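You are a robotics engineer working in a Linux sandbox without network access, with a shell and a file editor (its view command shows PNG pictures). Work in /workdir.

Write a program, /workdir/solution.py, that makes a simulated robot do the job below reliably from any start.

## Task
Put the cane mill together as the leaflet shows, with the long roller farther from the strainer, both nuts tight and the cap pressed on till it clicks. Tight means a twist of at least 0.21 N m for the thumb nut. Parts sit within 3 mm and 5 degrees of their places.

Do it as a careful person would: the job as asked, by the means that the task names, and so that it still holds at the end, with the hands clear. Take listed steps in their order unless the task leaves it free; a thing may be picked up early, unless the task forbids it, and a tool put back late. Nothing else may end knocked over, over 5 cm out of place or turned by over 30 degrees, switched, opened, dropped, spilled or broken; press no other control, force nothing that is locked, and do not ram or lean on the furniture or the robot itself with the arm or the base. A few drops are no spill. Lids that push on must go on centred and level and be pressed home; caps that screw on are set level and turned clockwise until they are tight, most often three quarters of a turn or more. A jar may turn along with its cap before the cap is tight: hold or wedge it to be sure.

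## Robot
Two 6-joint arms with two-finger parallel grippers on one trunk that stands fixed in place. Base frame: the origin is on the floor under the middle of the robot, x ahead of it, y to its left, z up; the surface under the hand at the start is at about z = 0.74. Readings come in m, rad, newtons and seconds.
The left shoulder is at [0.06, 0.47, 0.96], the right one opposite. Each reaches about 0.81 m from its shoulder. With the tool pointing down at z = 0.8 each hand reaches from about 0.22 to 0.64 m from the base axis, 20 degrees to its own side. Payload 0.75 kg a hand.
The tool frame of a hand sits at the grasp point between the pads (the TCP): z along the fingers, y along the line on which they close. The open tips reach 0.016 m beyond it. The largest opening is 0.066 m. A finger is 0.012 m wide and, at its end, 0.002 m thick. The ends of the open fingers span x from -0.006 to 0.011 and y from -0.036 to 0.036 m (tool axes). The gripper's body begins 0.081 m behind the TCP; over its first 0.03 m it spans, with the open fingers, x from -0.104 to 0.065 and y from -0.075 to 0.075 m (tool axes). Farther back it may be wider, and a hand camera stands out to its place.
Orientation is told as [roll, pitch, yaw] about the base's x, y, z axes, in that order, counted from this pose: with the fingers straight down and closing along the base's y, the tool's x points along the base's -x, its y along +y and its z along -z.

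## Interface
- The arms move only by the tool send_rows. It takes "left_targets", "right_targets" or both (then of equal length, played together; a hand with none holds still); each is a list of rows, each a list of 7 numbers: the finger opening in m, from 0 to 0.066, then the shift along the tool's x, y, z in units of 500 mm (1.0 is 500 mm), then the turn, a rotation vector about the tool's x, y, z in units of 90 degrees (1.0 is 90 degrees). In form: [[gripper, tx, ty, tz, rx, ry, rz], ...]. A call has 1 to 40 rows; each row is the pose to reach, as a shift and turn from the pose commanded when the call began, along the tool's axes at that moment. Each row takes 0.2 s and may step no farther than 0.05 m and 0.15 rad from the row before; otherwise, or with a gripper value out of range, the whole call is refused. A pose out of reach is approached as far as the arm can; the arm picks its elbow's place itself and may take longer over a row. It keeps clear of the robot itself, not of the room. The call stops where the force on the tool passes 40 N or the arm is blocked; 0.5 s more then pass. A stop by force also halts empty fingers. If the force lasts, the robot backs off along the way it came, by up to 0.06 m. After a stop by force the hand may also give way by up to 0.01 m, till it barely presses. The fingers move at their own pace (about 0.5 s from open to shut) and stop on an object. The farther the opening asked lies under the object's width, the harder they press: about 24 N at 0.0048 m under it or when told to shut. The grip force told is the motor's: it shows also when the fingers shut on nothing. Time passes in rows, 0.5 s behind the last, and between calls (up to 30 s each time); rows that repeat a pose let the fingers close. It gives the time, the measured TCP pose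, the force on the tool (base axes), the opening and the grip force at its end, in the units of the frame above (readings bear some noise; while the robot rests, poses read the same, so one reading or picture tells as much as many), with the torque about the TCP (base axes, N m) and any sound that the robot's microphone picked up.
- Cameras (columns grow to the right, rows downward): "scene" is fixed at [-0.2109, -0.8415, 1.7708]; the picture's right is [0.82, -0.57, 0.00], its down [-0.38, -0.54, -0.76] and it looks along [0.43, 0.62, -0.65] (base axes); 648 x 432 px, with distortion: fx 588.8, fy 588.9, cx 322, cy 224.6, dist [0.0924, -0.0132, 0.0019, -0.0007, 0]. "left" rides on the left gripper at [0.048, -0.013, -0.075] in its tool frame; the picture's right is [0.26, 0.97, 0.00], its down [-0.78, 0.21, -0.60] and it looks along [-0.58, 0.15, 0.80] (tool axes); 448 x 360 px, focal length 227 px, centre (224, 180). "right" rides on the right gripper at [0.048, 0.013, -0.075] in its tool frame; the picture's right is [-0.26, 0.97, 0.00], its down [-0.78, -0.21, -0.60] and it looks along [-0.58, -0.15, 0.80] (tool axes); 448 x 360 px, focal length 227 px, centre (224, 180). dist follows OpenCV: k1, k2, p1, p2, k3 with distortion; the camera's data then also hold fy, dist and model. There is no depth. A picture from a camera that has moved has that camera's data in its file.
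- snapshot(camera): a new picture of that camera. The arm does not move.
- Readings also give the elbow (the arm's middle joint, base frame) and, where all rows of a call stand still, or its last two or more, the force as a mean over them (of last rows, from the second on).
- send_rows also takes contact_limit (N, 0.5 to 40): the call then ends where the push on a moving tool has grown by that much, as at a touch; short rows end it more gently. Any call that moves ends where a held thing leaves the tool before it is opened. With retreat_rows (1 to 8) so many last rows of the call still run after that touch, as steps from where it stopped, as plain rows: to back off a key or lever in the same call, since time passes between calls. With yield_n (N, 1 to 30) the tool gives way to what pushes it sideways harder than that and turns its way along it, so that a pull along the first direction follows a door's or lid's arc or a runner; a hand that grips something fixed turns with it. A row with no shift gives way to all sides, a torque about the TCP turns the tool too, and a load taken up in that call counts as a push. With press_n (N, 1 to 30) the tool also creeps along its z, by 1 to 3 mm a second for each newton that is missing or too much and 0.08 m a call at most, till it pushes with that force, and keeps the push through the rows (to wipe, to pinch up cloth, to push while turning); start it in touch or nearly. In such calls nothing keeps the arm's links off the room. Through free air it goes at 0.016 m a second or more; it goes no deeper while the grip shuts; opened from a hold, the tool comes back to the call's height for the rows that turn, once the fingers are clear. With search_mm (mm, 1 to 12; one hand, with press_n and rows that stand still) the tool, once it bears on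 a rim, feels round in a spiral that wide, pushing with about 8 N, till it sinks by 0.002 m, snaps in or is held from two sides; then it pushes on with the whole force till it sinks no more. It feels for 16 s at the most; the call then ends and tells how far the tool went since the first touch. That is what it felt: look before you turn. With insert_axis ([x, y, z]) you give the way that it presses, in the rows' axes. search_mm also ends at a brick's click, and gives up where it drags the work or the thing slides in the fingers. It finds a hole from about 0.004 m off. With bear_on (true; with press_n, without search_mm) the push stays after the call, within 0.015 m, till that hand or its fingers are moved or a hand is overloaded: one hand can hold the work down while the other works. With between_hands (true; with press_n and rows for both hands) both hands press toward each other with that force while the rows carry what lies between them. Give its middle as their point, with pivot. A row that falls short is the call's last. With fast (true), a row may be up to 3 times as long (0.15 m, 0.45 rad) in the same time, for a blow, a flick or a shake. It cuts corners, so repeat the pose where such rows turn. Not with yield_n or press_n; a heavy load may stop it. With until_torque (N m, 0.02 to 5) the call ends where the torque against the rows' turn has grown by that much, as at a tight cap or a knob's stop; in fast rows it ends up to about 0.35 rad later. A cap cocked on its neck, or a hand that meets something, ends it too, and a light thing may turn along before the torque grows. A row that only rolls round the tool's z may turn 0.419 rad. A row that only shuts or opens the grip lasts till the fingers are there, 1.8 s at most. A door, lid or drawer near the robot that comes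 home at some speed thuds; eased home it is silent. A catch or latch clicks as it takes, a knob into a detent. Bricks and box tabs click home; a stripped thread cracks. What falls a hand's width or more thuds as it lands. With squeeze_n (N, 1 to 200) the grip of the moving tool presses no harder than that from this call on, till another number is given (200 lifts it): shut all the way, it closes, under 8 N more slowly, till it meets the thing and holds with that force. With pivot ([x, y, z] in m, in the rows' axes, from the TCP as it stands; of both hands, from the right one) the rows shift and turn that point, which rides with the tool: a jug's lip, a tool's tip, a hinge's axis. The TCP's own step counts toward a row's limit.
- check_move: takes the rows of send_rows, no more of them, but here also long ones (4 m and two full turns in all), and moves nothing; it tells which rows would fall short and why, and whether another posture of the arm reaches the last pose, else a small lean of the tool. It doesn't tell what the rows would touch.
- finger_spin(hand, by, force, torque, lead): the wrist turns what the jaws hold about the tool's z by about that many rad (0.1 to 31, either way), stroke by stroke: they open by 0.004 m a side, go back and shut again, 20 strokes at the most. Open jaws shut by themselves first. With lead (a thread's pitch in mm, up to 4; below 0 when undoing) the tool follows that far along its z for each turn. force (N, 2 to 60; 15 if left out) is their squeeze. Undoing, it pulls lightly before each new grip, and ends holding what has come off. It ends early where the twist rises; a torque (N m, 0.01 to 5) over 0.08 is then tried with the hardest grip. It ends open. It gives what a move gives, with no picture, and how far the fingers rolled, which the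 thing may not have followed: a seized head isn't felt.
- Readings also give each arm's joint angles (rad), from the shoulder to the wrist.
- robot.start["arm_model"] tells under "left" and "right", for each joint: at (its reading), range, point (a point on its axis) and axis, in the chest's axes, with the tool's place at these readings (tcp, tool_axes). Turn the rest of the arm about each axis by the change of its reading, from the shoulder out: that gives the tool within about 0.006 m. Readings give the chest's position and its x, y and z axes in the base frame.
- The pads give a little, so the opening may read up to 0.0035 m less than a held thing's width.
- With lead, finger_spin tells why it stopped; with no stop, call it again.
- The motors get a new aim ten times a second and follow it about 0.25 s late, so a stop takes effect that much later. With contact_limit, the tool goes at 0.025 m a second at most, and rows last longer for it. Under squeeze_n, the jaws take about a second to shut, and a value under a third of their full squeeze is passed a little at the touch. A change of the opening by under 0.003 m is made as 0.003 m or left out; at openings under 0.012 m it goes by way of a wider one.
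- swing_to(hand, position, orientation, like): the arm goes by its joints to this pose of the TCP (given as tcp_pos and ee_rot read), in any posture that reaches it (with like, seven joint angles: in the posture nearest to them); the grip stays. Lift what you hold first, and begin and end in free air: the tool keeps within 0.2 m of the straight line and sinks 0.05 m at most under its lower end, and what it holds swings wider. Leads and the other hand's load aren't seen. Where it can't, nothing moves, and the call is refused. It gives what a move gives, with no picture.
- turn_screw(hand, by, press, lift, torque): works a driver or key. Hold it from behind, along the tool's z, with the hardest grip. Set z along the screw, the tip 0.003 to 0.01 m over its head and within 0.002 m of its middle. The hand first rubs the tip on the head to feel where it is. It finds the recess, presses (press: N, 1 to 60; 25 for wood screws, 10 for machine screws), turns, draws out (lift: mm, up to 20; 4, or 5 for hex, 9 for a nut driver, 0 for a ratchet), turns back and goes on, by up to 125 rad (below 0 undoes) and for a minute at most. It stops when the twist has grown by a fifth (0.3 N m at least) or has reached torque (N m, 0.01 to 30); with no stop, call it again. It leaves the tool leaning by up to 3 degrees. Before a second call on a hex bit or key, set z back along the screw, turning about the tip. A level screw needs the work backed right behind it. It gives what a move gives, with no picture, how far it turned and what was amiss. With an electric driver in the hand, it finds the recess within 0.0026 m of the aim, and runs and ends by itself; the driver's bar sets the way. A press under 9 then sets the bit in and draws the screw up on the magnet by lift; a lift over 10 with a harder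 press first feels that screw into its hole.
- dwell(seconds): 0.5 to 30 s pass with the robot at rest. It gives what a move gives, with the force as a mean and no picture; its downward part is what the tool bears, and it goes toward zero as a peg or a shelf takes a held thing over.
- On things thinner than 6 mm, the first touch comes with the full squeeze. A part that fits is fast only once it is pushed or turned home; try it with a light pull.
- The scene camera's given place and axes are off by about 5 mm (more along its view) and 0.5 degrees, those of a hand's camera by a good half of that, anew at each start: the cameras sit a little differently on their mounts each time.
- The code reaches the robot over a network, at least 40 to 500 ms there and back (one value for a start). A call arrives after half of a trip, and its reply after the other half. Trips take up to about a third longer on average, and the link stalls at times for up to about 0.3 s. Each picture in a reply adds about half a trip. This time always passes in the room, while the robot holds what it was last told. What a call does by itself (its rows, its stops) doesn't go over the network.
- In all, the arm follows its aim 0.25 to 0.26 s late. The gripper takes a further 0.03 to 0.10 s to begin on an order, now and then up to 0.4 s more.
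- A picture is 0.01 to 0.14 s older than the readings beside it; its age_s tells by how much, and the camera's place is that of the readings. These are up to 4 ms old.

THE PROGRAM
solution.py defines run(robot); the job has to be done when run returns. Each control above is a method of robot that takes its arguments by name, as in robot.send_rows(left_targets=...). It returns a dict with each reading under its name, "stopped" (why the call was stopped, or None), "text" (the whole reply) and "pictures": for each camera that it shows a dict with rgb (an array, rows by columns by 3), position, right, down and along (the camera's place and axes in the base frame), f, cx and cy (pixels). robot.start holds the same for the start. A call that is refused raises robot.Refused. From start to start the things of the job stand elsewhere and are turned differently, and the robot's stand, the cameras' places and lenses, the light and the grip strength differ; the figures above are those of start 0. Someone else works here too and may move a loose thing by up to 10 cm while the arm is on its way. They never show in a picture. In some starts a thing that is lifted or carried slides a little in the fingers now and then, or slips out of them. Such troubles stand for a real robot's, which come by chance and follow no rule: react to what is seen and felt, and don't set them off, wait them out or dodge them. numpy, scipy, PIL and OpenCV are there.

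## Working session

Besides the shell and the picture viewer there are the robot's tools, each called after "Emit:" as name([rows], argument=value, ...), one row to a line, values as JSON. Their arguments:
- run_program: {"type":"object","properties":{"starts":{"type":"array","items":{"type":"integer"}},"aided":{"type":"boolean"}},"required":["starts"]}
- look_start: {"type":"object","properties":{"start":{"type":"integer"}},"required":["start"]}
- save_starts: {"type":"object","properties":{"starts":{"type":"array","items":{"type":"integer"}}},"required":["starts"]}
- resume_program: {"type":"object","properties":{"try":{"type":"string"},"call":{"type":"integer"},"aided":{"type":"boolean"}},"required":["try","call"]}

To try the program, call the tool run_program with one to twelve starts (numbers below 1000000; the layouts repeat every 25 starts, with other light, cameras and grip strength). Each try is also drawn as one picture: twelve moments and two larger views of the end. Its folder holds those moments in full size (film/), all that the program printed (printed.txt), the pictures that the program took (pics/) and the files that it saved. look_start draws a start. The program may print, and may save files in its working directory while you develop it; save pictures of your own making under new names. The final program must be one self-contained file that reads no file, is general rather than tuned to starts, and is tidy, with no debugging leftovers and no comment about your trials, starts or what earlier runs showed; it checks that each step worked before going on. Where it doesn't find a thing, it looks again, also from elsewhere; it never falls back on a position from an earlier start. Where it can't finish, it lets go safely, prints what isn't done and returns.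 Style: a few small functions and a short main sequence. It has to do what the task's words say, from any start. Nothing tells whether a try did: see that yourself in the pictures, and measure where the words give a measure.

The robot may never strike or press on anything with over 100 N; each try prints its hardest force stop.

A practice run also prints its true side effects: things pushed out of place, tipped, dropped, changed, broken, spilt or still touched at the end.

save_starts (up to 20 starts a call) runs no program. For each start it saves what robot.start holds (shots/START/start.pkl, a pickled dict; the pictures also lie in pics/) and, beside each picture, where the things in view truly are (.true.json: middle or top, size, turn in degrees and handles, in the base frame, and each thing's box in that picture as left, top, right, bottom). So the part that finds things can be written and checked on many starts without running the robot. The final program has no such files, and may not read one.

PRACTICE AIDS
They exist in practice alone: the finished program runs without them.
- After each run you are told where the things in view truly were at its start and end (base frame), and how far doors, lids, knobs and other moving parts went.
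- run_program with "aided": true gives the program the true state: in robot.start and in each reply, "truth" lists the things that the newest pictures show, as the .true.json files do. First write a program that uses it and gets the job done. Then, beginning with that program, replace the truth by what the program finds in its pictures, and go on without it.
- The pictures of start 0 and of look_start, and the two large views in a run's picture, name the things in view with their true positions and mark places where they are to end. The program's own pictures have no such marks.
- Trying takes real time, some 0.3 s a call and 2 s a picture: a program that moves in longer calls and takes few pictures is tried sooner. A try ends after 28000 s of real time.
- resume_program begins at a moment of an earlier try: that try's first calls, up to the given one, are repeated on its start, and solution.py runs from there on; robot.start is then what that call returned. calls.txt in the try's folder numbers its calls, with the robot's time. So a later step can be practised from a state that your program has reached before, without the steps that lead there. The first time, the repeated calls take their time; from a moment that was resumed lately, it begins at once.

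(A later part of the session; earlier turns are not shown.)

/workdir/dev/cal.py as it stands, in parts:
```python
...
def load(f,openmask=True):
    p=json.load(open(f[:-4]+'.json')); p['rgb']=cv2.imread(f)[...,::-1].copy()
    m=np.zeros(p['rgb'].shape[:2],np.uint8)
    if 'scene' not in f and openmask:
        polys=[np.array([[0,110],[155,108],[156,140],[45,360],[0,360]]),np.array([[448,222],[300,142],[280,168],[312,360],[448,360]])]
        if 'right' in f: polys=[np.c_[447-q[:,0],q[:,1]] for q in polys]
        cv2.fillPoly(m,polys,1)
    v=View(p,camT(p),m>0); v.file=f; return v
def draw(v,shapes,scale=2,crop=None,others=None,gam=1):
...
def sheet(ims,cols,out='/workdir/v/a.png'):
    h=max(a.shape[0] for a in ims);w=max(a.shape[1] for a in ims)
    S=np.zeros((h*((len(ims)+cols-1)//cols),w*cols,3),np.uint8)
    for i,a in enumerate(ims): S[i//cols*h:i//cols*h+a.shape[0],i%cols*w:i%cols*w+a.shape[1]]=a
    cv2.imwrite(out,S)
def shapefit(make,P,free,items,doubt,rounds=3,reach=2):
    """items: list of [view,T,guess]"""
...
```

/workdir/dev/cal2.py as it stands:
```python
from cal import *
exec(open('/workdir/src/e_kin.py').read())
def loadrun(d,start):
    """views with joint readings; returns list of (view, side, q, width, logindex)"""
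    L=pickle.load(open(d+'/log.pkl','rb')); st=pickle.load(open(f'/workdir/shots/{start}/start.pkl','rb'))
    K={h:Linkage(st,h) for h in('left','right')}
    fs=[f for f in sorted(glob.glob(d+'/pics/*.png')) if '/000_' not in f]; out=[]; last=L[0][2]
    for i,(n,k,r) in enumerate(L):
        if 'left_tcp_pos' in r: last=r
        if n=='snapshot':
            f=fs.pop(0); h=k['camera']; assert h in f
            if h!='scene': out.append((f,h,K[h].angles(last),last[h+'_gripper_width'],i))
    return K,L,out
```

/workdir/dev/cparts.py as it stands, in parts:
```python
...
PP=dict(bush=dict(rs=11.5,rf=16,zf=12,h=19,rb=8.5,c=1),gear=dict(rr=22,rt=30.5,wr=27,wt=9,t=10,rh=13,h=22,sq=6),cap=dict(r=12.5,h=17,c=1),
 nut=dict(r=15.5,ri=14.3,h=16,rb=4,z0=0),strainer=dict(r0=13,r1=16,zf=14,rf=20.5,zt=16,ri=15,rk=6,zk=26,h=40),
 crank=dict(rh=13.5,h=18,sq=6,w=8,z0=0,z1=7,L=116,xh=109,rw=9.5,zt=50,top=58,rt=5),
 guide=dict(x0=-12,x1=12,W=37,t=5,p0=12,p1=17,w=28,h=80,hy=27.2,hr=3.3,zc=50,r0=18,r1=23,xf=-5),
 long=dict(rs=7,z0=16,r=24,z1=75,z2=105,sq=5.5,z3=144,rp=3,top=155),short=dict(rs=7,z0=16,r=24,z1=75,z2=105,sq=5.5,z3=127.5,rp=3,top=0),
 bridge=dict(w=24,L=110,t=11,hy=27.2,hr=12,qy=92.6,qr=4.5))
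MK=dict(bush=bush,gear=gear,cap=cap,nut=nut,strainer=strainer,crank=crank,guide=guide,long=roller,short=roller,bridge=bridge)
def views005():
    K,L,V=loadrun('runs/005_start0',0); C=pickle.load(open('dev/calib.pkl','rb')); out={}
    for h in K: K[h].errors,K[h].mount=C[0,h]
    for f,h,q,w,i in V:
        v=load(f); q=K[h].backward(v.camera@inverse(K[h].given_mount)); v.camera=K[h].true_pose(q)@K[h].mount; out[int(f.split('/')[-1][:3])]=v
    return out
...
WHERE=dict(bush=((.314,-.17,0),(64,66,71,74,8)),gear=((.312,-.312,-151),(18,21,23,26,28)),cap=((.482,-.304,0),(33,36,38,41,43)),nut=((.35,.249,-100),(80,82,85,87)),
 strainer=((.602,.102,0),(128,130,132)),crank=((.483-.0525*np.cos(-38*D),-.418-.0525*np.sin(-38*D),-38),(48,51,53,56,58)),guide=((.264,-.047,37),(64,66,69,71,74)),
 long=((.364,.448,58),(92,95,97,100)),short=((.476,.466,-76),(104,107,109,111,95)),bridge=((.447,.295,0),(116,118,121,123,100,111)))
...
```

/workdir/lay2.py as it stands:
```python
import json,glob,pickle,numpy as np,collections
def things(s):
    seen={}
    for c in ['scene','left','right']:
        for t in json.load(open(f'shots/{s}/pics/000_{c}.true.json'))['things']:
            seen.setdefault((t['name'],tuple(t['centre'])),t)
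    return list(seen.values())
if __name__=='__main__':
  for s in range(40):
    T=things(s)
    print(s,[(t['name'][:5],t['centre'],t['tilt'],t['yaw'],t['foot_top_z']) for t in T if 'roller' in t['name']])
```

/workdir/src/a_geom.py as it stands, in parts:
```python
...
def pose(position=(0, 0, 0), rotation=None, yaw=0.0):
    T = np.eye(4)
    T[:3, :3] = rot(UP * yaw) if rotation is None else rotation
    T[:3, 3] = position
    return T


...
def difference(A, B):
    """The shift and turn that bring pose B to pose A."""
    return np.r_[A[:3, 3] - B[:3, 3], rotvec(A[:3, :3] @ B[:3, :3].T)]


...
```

View /workdir/v/a.png

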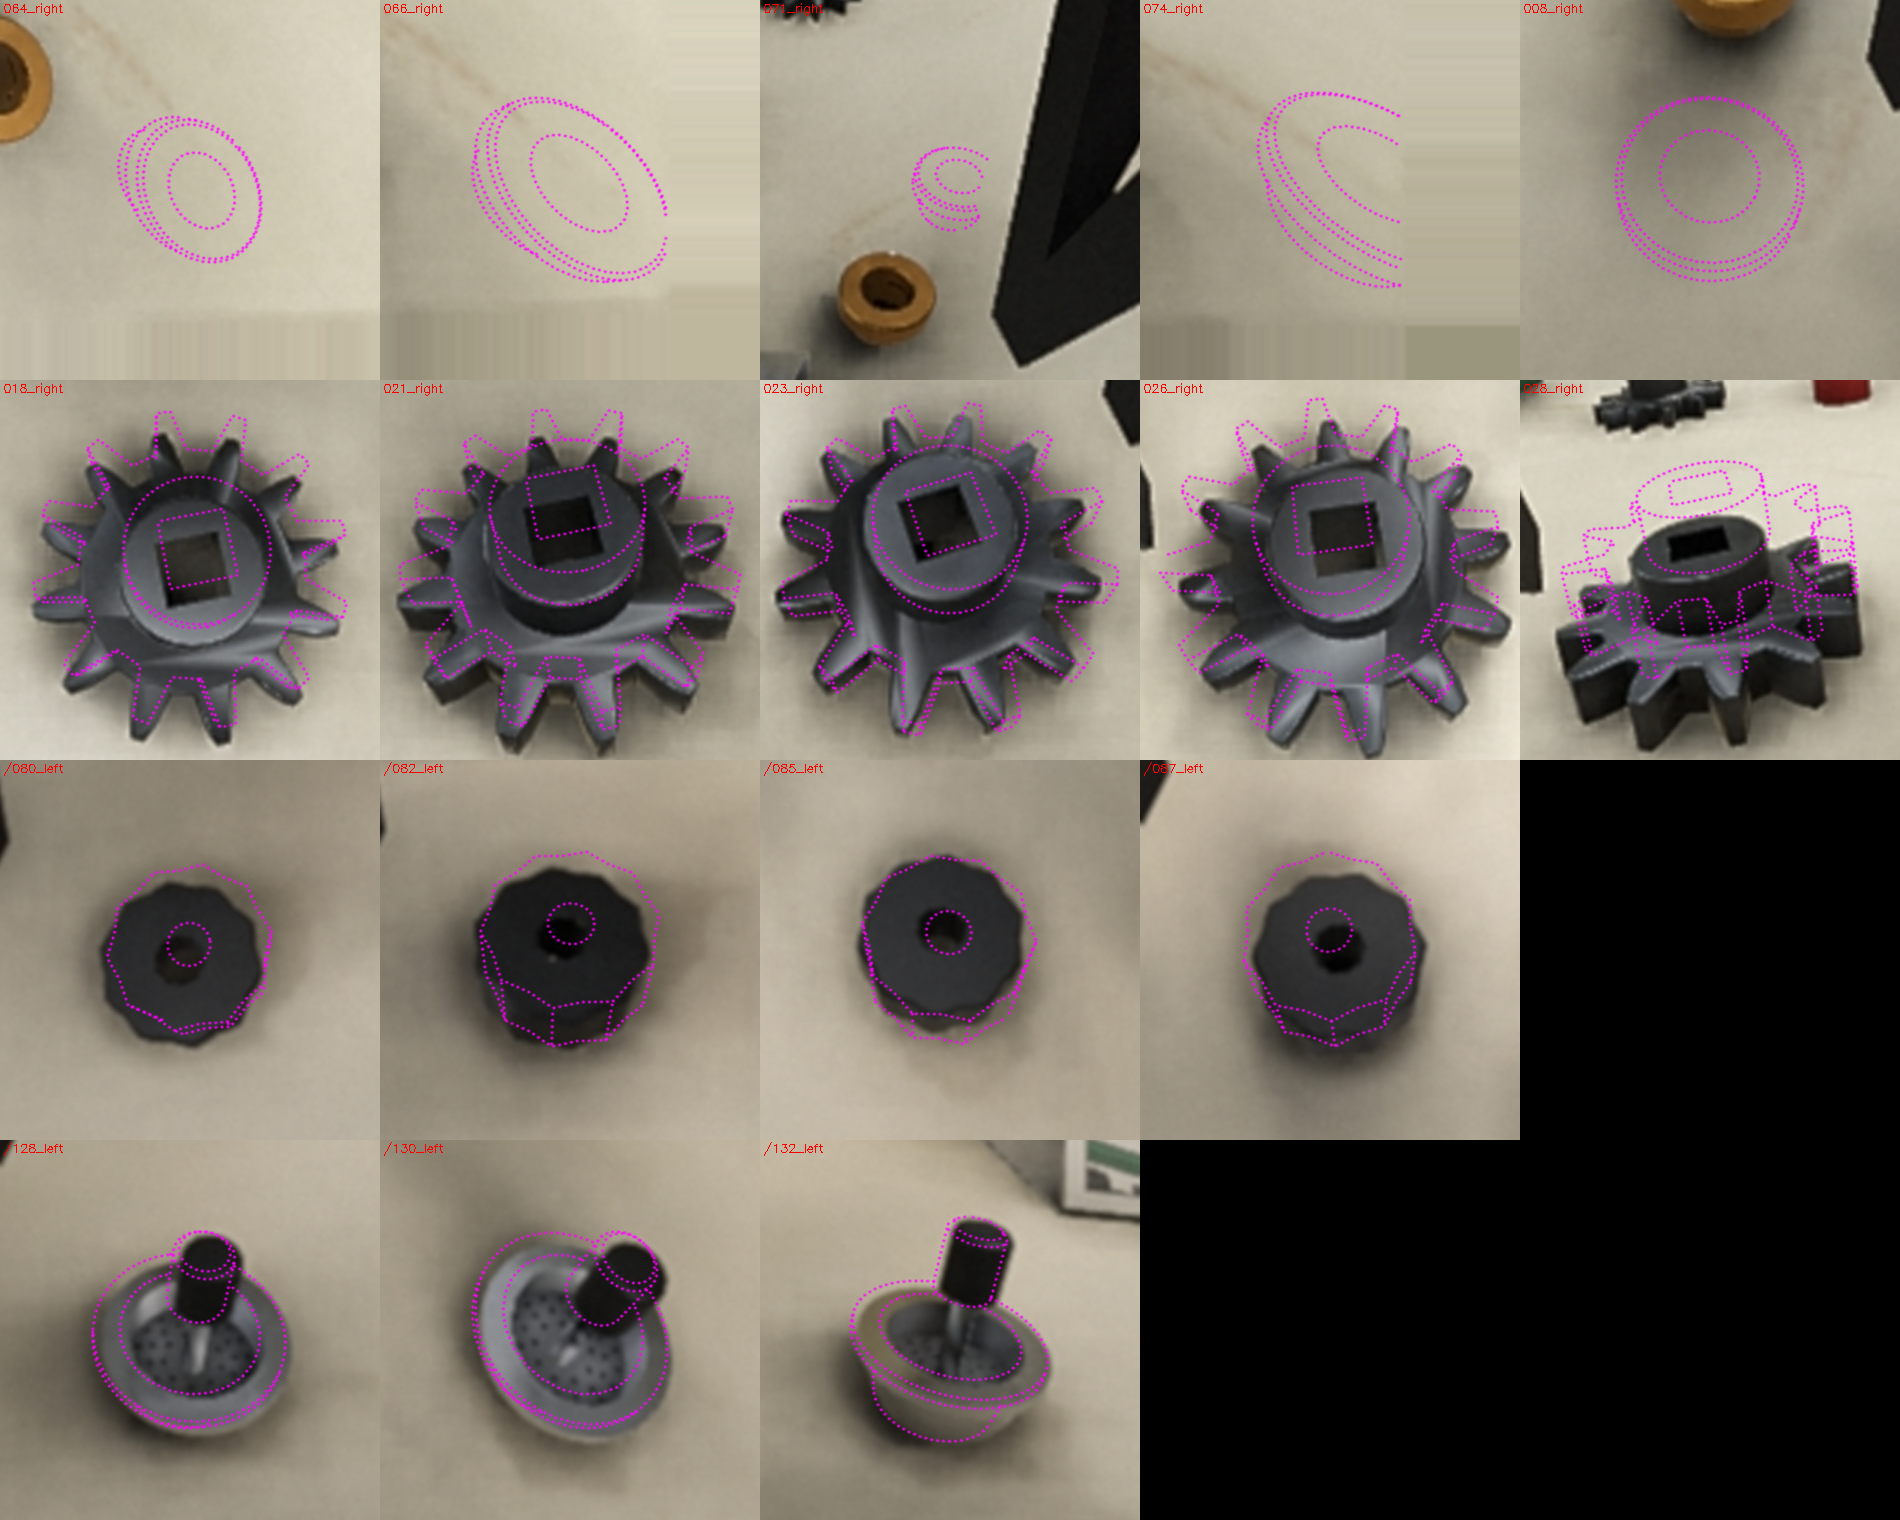

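```bash
cd /workdir && cat > dev/cparts2.py <<'E'
from cparts import *
V=views005(); ims=[]
WHERE['bush']=((.285,-.13,0),(64,66,71,74))
FIX=dict(bush='rf h',gear='rt h',cap='r h',nut='r h',strainer='rf h',crank='rh top',guide='W h',long='r top rs z0',short='r z3 rp top z0',bridge='L')
import os
if os.path.exists('dev/pp.pkl'): PP.update(pickle.load(open('dev/pp.pkl','rb')))
for n in sys.argv[1:]:
    (x,y,a),ids=WHERE[n]; G=pose([x,y,.74],yaw=a*D); S=MK[n](**PP[n]); items=[]; db=[.006,.006,.005,.012,.012,.03]
    for i in ids:
        T,f,c=fit(S,G,[V[i]],db,search=30,reaches=(8,6,4,3,2)); items.append([V[i],T,G])
    free=[k for k in PP[n] if k not in FIX[n].split()]
    for r in (4,3,2,2): PP[n]=shapefit(MK[n],PP[n],free,items,[.02,.02,.004,.012,.012,.05],reach=r)
    S=MK[n](**PP[n])
    for v,T,G in items[:5]: print(n,difference(T,G)*1e3); ims.append(draw(v,[S.at(T)],3 if n not in('crank','bridge') else 2,crop=380,gam=.7))
    ims+=[ims[-1]*0]*(5-len(ids[:5]))
sheet(ims,5); pickle.dump({k:PP[k] for k in PP},open('dev/pp_new.pkl','wb'))
E
python dev/cparts2.py bush gear nut strainer cap | awk 'NR%1==0' | cut -c1-200
```

```text
{'rs': 11.75, 'rf': 16, 'zf': 9.99, 'h': 19, 'rb': 8.99, 'c': 0.33} found 0.741
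{'rs': 12.04, 'rf': 16, 'zf': 9.44, 'h': 19, 'rb': 9.18, 'c': 0.09} found 0.769
{'rs': 12.33, 'rf': 16, 'zf': 8.85, 'h': 19, 'rb': 9.31, 'c': 0.2} found 0.769
{'rs': 12.45, 'rf': 16, 'zf': 8.63, 'h': 19, 'rb': 9.35, 'c': 0.15} found 0.78
bush [ 10.06   8.94 -10.03  -6.61  18.75  -7.01]
bush [ 9.95 11.47 -7.99 20.91 29.24 -0.09]
bush [ 10.2    9.1  -10.08   6.33  30.82   3.36]
bush [10.38 13.22 -8.35 22.01 40.64  3.87]
{'rr': 21.37, 'rt': 30.5, 'wr': 31.72, 'wt': 9.44, 't': 9.54, 'rh': 13.08, 'h': 22, 'sq': 5.76} found 0.676
{'rr': 21.42, 'rt': 30.5, 'wr': 31.8, 'wt': 9.39, 't': 9.53, 'rh': 13.07, 'h': 22, 'sq': 5.76} found 0.676
{'rr': 21.43, 'rt': 30.5, 'wr': 32.22, 'wt': 9.34, 't': 9.52, 'rh': 13.08, 'h': 22, 'sq': 5.76} found 0.679
{'rr': 21.46, 'rt': 30.5, 'wr': 32.32, 'wt': 9.35, 't': 9.53, 'rh': 13.09, 'h': 22, 'sq': 5.76} found 0.675
gear [-3.6  -0.41 -2.88 -0.08 13.98  4.95]
gear [-3.54 -0.14 -3.85  8.42  0.17  6.11]
gear [-2.01 -0.21 -4.04  9.   11.24  4.38]
gear [ -3.57   1.25  -3.54 -23.38  16.39   1.89]
gear [ -8.49  -1.84  -8.58 -18.31  37.78   1.24]
{'r': 15.5, 'ri': 15.67, 'h': 16, 'rb': 4.48, 'z0': 5.68} found 0.701
{'r': 15.5, 'ri': 16.25, 'h': 16, 'rb': 4.59, 'z0': 5.84} found 0.77
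{'r': 15.5, 'ri': 16.26, 'h': 16, 'rb': 4.62, 'z0': 5.85} found 0.768
{'r': 15.5, 'ri': 16.26, 'h': 16, 'rb': 4.62, 'z0': 5.84} found 0.767
nut [ -0.85   3.03  -7.88   6.47 -19.    10.59]
nut [ 1.8   1.11 -8.61  8.62 -4.13 19.19]
nut [ 0.39  3.87 -8.76 17.88 -2.17  6.54]
nut [-1.28  1.4  -7.98 16.34 -1.69 10.69]
{'r0': 14.23, 'r1': 20.08, 'zf': 11.57, 'rf': 20.5, 'zt': 14.42, 'ri': 14.74, 'rk': 6.05, 'zk': 26.27, 'h': 40} found 0.7
{'r0': 13.38, 'r1': 20.6, 'zf': 11.7, 'rf': 20.5, 'zt': 14.57, 'ri': 14.76, 'rk': 6.04, 'zk': 26.31, 'h': 40} found 0.708
{'r0': 13.41, 'r1': 20.51, 'zf': 11.77, 'rf': 20.5, 'zt': 14.62, 'ri': 14.76, 'rk': 6.01, 'zk': 26.26, 'h': 40} found 0.709
{'r0': 13.37, 'r1': 20.5, 'zf': 11.78, 'rf': 20.5, 'zt': 14.64, 'ri': 14.77, 'rk': 6.0, 'zk': 26.25, 'h': 40} found 0.709
strainer [ 0.17 -2.07 -1.74  1.1   4.67  9.61]
strainer [ 0.48 -2.35 -0.72  5.32  1.94 24.41]
strainer [  0.96  -2.02  -0.92  -1.64  -2.02 -19.05]
{'r': 12.5, 'h': 17, 'c': 0.02} found 0.809
{'r': 12.5, 'h': 17, 'c': -0.01} found 0.809
{'r': 12.5, 'h': 17, 'c': 0.03} found 0.805
{'r': 12.5, 'h': 17, 'c': -0.0} found 0.815
cap [ -2.83   0.15  -8.29  -6.72 -21.07   8.61]
cap [ -1.63   0.75 -10.81 -15.01 -15.44 -13.02]
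cap [ -2.     1.31  -9.74  19.8    6.46 -37.91]
cap [ -2.85   1.12  -9.2  -23.31 -16.07  25.25]
cap [ -3.14   1.34 -15.34  -3.12   6.01  43.93]
```

View /workdir/v/a.png

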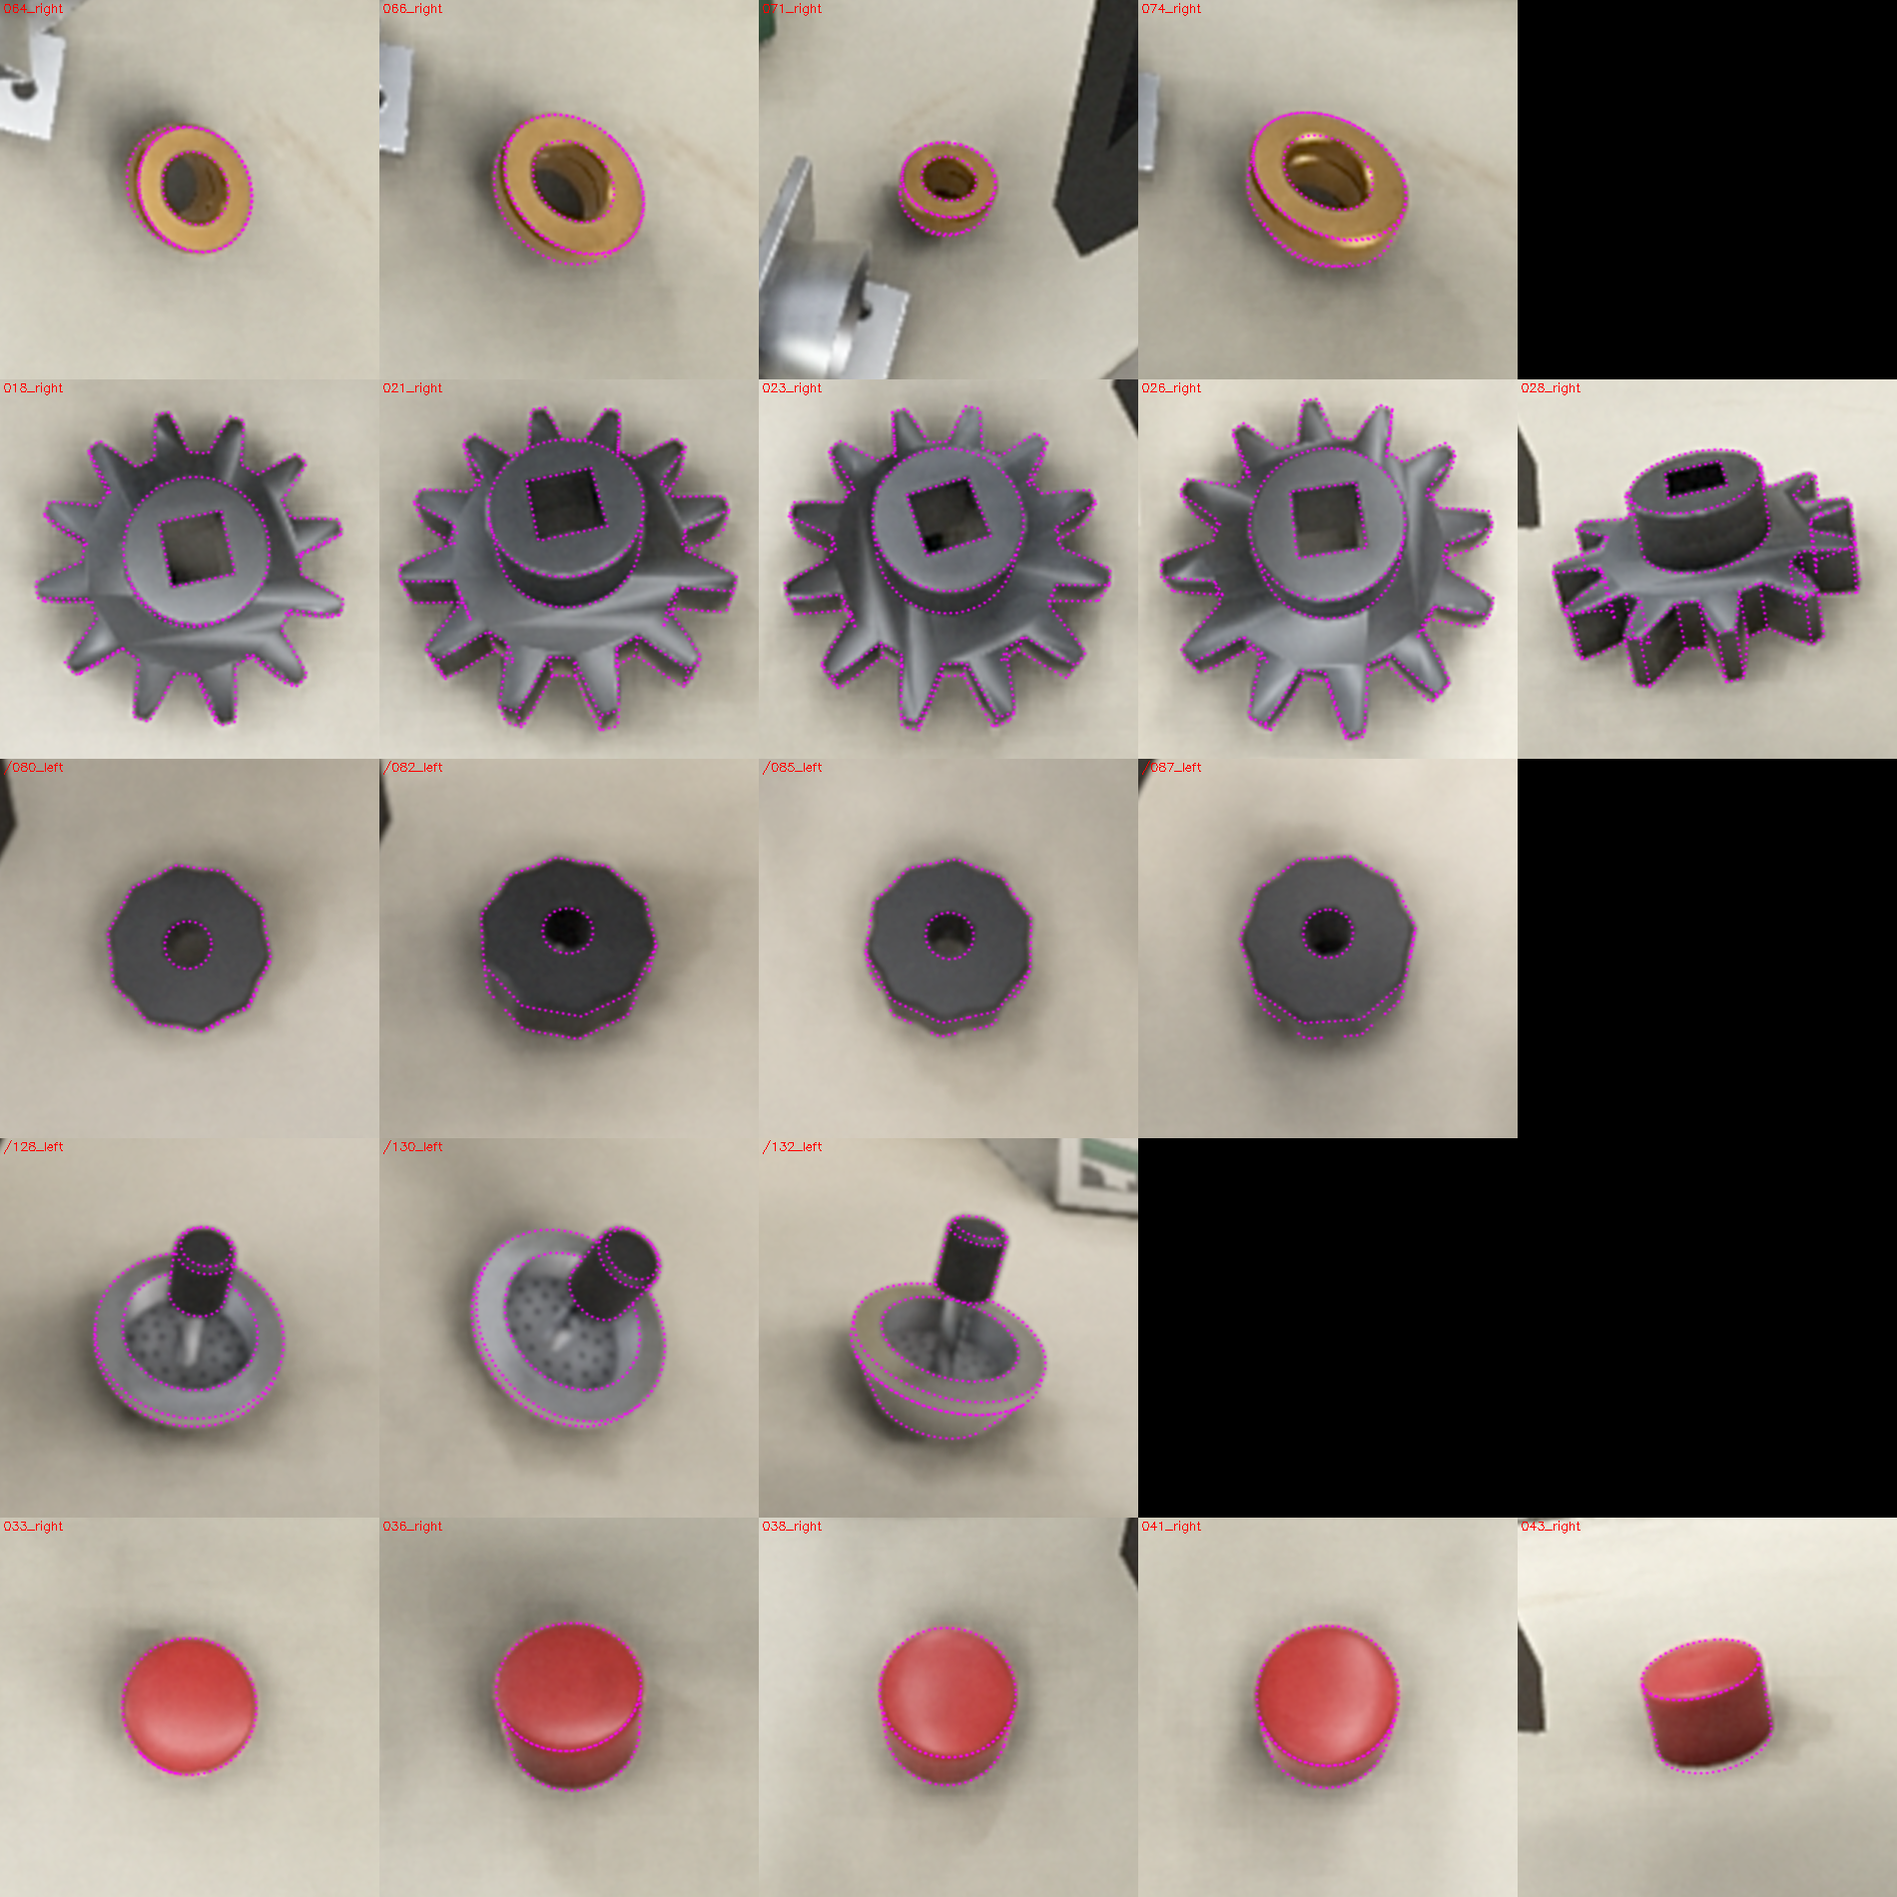

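```bash
cd /workdir && cp dev/pp_new.pkl dev/pp.pkl && python dev/cparts2.py crank guide long short bridge | grep -v '^{' | cut -c1-200; python -c "
import pickle
for k,v in pickle.load(open('/workdir/dev/pp_new.pkl','rb')).items(): print(k,v)"; cp dev/pp_new.pkl dev/pp.pkl; python - <<'E'
from lay2 import *
for s in range(25):
    T=things(s); b=[t for t in T if 'base' in t['name']][0]['centre']; m=np.array([b[0]+.018,b[1]])
    L=np.array([.06,.47]);R=np.array([.06,-.47])
    d=lambda p:(np.linalg.norm(p[:2]-L),np.linalg.norm(p[:2]-R))
    far=[(t['name'].split()[-1][:5],'%.2f/%.2f'%d(np.array(t['centre']))) for t in T if min(d(np.array(t['centre'])))>.62 and 'base' not in t['name'] and 'leaf' not in t['name']]
    print(s,m.round(2),'L %.2f R %.2f'%d(m),len(T),far)
E
```

```text
crank [-4.19  0.38 -5.98 -9.55 -3.92 11.09]
crank [-3.85  0.57 -6.46 -5.99  7.75  9.39]
crank [-3.02 -0.1  -6.25 -9.52 -9.05  4.89]
crank [-3.79  1.12 -6.33 -5.4   8.28  9.27]
crank [ -3.91   1.03  -8.68 -11.77   9.61   7.65]
guide [-2.75 -2.35 -0.87  4.87 -0.47  6.69]
guide [ -2.31  -1.77  -1.83  28.51 -17.33   7.94]
guide [-2.21 -1.53 -2.17 12.01 20.26 10.02]
guide [ -3.45  -1.57  -1.4  -13.29 -10.17   4.2 ]
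guide [ -1.58  -0.39  -3.16  43.7  -28.04  13.95]
long [  -2.07   -1.6    -4.26    2.29  -10.44 -109.01]
long [  0.9   -1.12 -11.7    0.74  18.08 -29.46]
long [ -2.21  -0.31 -10.75 -13.14  -0.89 -34.58]
long [  0.04  -2.91  -4.86   6.95 -15.48 -16.09]
short [  0.59  -3.16  -6.25  -2.98 -15.5   16.64]
short [  3.34  -3.    -9.26 -10.71  -5.12 -33.57]
short [ -1.78  -1.26  -9.62  -8.76  14.73 -11.07]
short [ -0.25  -3.87  -6.23  14.89   8.22 -41.  ]
short [  0.98  -0.97  -6.23  -1.2   21.84 -26.3 ]
bridge [-2.71 -0.36  1.77  8.27  5.15 -6.62]
bridge [-2.24 -0.32  0.29  4.47 -4.01 -4.9 ]
bridge [-0.92 -1.58  0.69  1.02  8.1  -5.15]
bridge [-1.58  0.8   0.97  3.45  7.68 -5.3 ]
bridge [ -1.33  -1.94  -1.81  -1.72 -24.97  -8.99]
bush {'rs': 12.45, 'rf': 16, 'zf': 8.63, 'h': 19, 'rb': 9.35, 'c': 0.15}
gear {'rr': 21.46, 'rt': 30.5, 'wr': 32.32, 'wt': 9.35, 't': 9.53, 'rh': 13.09, 'h': 22, 'sq': 5.76}
cap {'r': 12.5, 'h': 17, 'c': -0.0}
nut {'r': 15.5, 'ri': 16.26, 'h': 16, 'rb': 4.62, 'z0': 5.84}
strainer {'r0': 13.37, 'r1': 20.5, 'zf': 11.78, 'rf': 20.5, 'zt': 14.64, 'ri': 14.77, 'rk': 6.0, 'zk': 26.25, 'h': 40}
crank {'rh': 13.5, 'h': 15.65, 'sq': 5.66, 'w': 8.49, 'z0': 0.37, 'z1': 7.04, 'L': 114.74, 'xh': 108.54, 'rw': 10.77, 'zt': 50.53, 'top': 58, 'rt': 6.97}
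guide {'x0': -12.85, 'x1': 16.85, 'W': 37, 't': 2.12, 'p0': 13.2, 'p1': 16.85, 'w': 25.87, 'h': 80, 'hy': 27.34, 'hr': 3.52, 'zc': 54.59, 'r0': 16.57, 'r1': 20.33, 'xf': -2.8}
long {'rs': 7, 'z0': 16, 'r': 24, 'z1': 77.75, 'z2': 102.51, 'sq': 5.45, 'z3': 143.59, 'rp': 2.35, 'top': 155}
short {'rs': 8.24, 'z0': 16, 'r': 24, 'z1': 79.65, 'z2': 105.53, 'sq': 5.44, 'z3': 127.5, 'rp': 3, 'top': 0}
bridge {'w': 23.94, 'L': 110, 't': 9.94, 'hy': 26.96, 'hr': 11.8, 'qy': 92.15, 'qr': 4.15}
0 [0.47 0.  ] L 0.62 R 0.62 16 [('strai', '0.66/0.79'), ('nut', '0.72/0.71')]
1 [0.52 0.  ] L 0.66 R 0.66 16 [('gear', '0.86/0.69'), ('rolle', '0.66/0.84'), ('gear', '0.95/0.63')]
2 [0.52 0.  ] L 0.66 R 0.66 16 [('gear', '0.92/0.65'), ('rolle', '0.78/0.71')]
3 [ 0.52 -0.05] L 0.69 R 0.62 16 [('strai', '0.77/0.72'), ('rolle', '0.68/0.93')]
4 [0.47 0.  ] L 0.62 R 0.62 16 [('gear', '0.74/0.73'), ('nut', '0.93/0.64')]
5 [ 0.42 -0.1 ] L 0.67 R 0.52 16 [('bush', '0.69/0.65')]
6 [0.47 0.  ] L 0.62 R 0.62 16 [('crank', '0.74/0.72'), ('nut', '0.63/0.91')]
7 [ 0.47 -0.05] L 0.66 R 0.59 16 [('rolle', '0.67/0.96'), ('nut', '0.82/0.65')]
8 [0.42 0.1 ] L 0.52 R 0.67 16 [('bush', '0.63/0.94')]Traceback (most recent call last):
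  File "<stdin>", line 3, in <module>
IndexError: list index out of range
```

View /workdir/v/a.png

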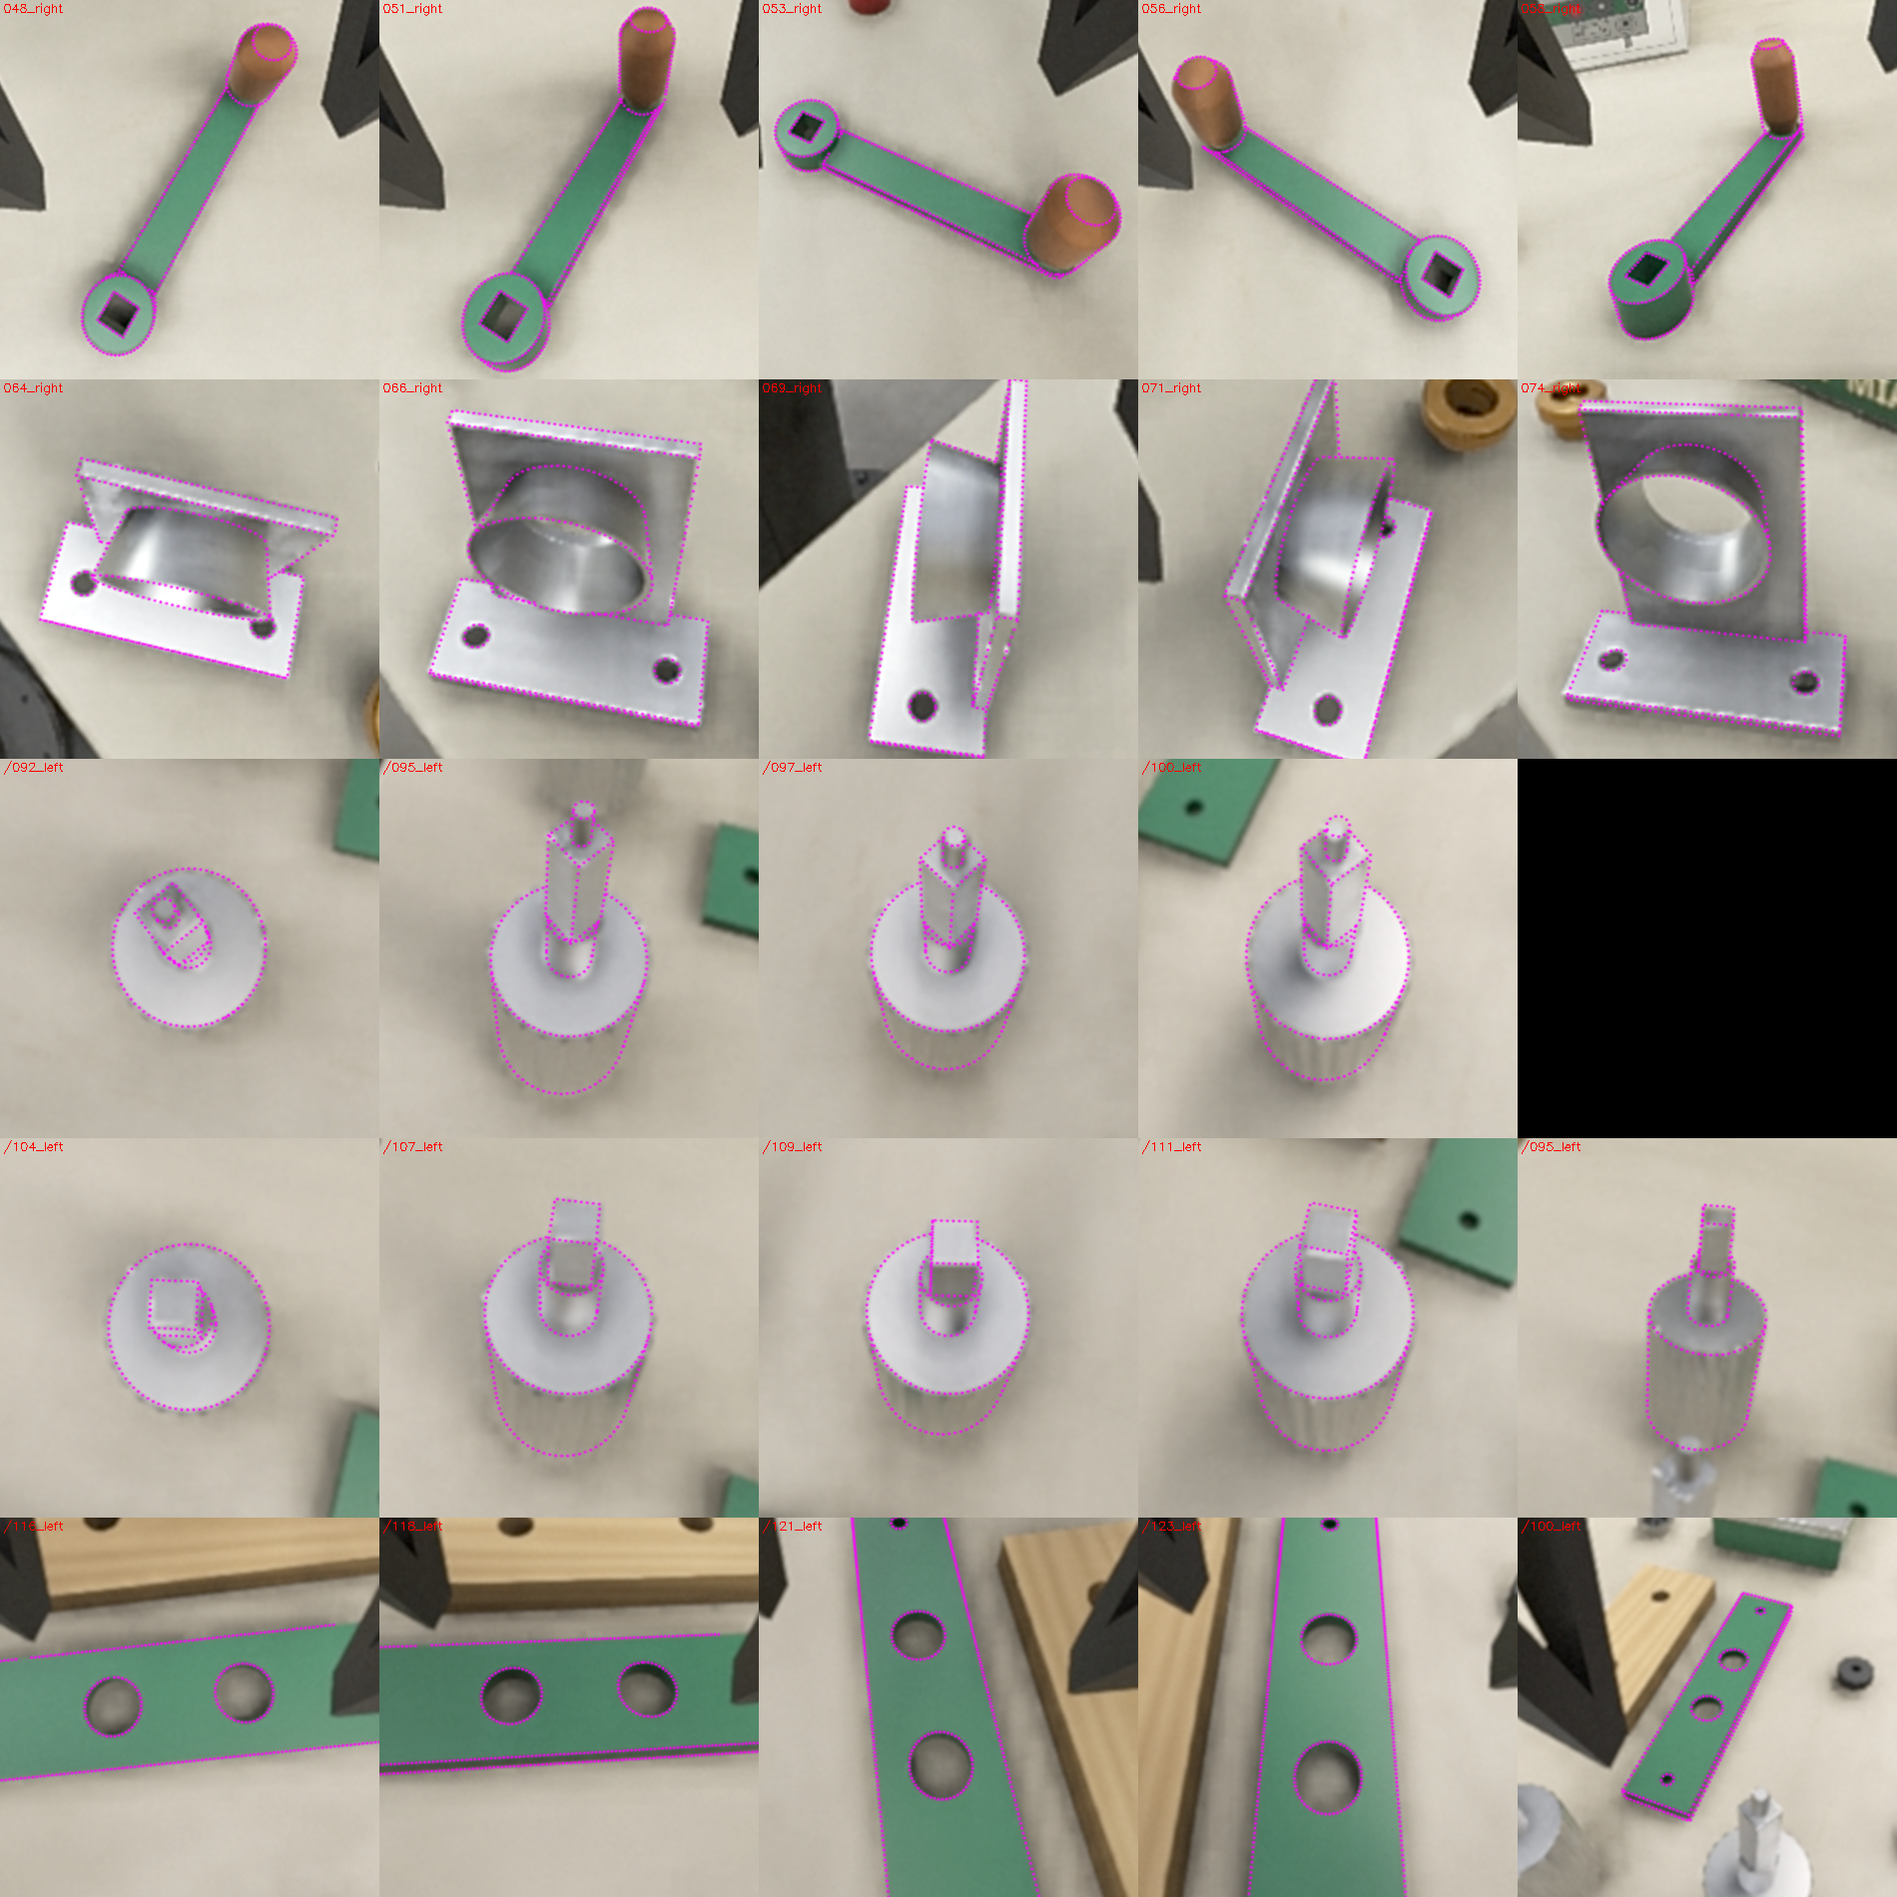

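```bash
cd /workdir && cat > dev/layouts.py <<'E'
import sys; sys.path.insert(0,'/workdir')
from lay2 import *
def layout(s):
    T=things(s)
    if s+25<40:
        for t in things(s+25):
            if not any(u['name']==t['name'] and np.linalg.norm(np.subtract(u['centre'],t['centre']))<.01 for u in T): T.append(t)
    return T
if __name__=='__main__':
  for s in range(25):
    T=layout(s); b=[t for t in T if 'base' in t['name']]
    L=np.array([.06,.47]);R=np.array([.06,-.47])
    d=lambda p:(np.linalg.norm(p[:2]-L),np.linalg.norm(p[:2]-R))
    far=[(t['name'].split()[-1][:5],'%.2f/%.2f'%d(np.array(t['centre']))) for t in T if min(d(np.array(t['centre'])))>.62 and 'base' not in t['name'] and 'leaf' not in t['name']]
    m=np.array(b[0]['centre'][:2])+[.018,0] if b else np.zeros(2)
    print(s,m.round(2),'L %.2f R %.2f'%d(m),len(T),far)
E
python dev/layouts.py
```

```text
0 [0.47 0.  ] L 0.62 R 0.62 16 [('strai', '0.66/0.79'), ('nut', '0.72/0.71')]
1 [0.52 0.  ] L 0.66 R 0.66 16 [('gear', '0.86/0.69'), ('rolle', '0.66/0.84'), ('gear', '0.95/0.63')]
2 [0.52 0.  ] L 0.66 R 0.66 16 [('gear', '0.92/0.65'), ('rolle', '0.78/0.71')]
3 [ 0.52 -0.05] L 0.69 R 0.62 16 [('strai', '0.77/0.72'), ('rolle', '0.68/0.93')]
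4 [0.47 0.  ] L 0.62 R 0.62 16 [('gear', '0.74/0.73'), ('nut', '0.93/0.64')]
5 [ 0.42 -0.1 ] L 0.67 R 0.52 17 [('bush', '0.69/0.65')]
6 [0.47 0.  ] L 0.62 R 0.62 16 [('crank', '0.74/0.72'), ('nut', '0.63/0.91')]
7 [ 0.47 -0.05] L 0.66 R 0.59 16 [('rolle', '0.67/0.96'), ('nut', '0.82/0.65')]
8 [0.42 0.1 ] L 0.52 R 0.67 16 [('bush', '0.63/0.94')]
9 [0.47 0.05] L 0.59 R 0.66 17 [('rolle', '0.65/0.84')]
10 [0.47 0.05] L 0.59 R 0.66 16 [('cap', '0.74/0.67')]
11 [ 0.52 -0.1 ] L 0.73 R 0.59 17 [('rolle', '0.65/0.71'), ('gear', '0.90/0.64'), ('rolle', '0.79/0.74')]
12 [0.42 0.  ] L 0.59 R 0.59 17 [('guide', '0.71/0.78'), ('rolle', '0.69/0.87')]
13 [ 0.47 -0.05] L 0.66 R 0.59 16 [('bush', '0.66/0.76'), ('guide', '0.73/0.72')]
14 [0.52 0.  ] L 0.66 R 0.66 17 []
15 [ 0.47 -0.05] L 0.66 R 0.59 16 [('bush', '0.62/0.87'), ('rolle', '0.70/0.74')]
16 [0.42 0.2 ] L 0.45 R 0.76 16 [('gear', '0.70/0.67')]
17 [0.42 0.  ] L 0.59 R 0.59 16 [('rolle', '0.69/0.65'), ('nut', '0.77/0.63')]
18 [ 0.47 -0.1 ] L 0.70 R 0.55 16 [('strai', '0.74/0.71'), ('rolle', '0.69/0.73')]
19 [0.57 0.  ] L 0.69 R 0.69 16 [('gear', '1.02/0.64'), ('rolle', '0.73/0.84')]
20 [0. 0.] L 0.47 R 0.47 16 [('guide', '0.72/0.82'), ('nut', '0.84/0.68')]
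21 [ 0.52 -0.05] L 0.69 R 0.62 16 []
22 [0.52 0.05] L 0.62 R 0.69 16 [('gear', '0.83/0.68'), ('rolle', '0.65/0.85'), ('cap', '0.96/0.64')]
23 [ 0.47 -0.05] L 0.66 R 0.59 16 [('rolle', '0.70/0.76')]
24 [ 0.52 -0.05] L 0.69 R 0.62 16 [('strai', '0.82/0.69'), ('bridg', '0.71/0.86')]
```

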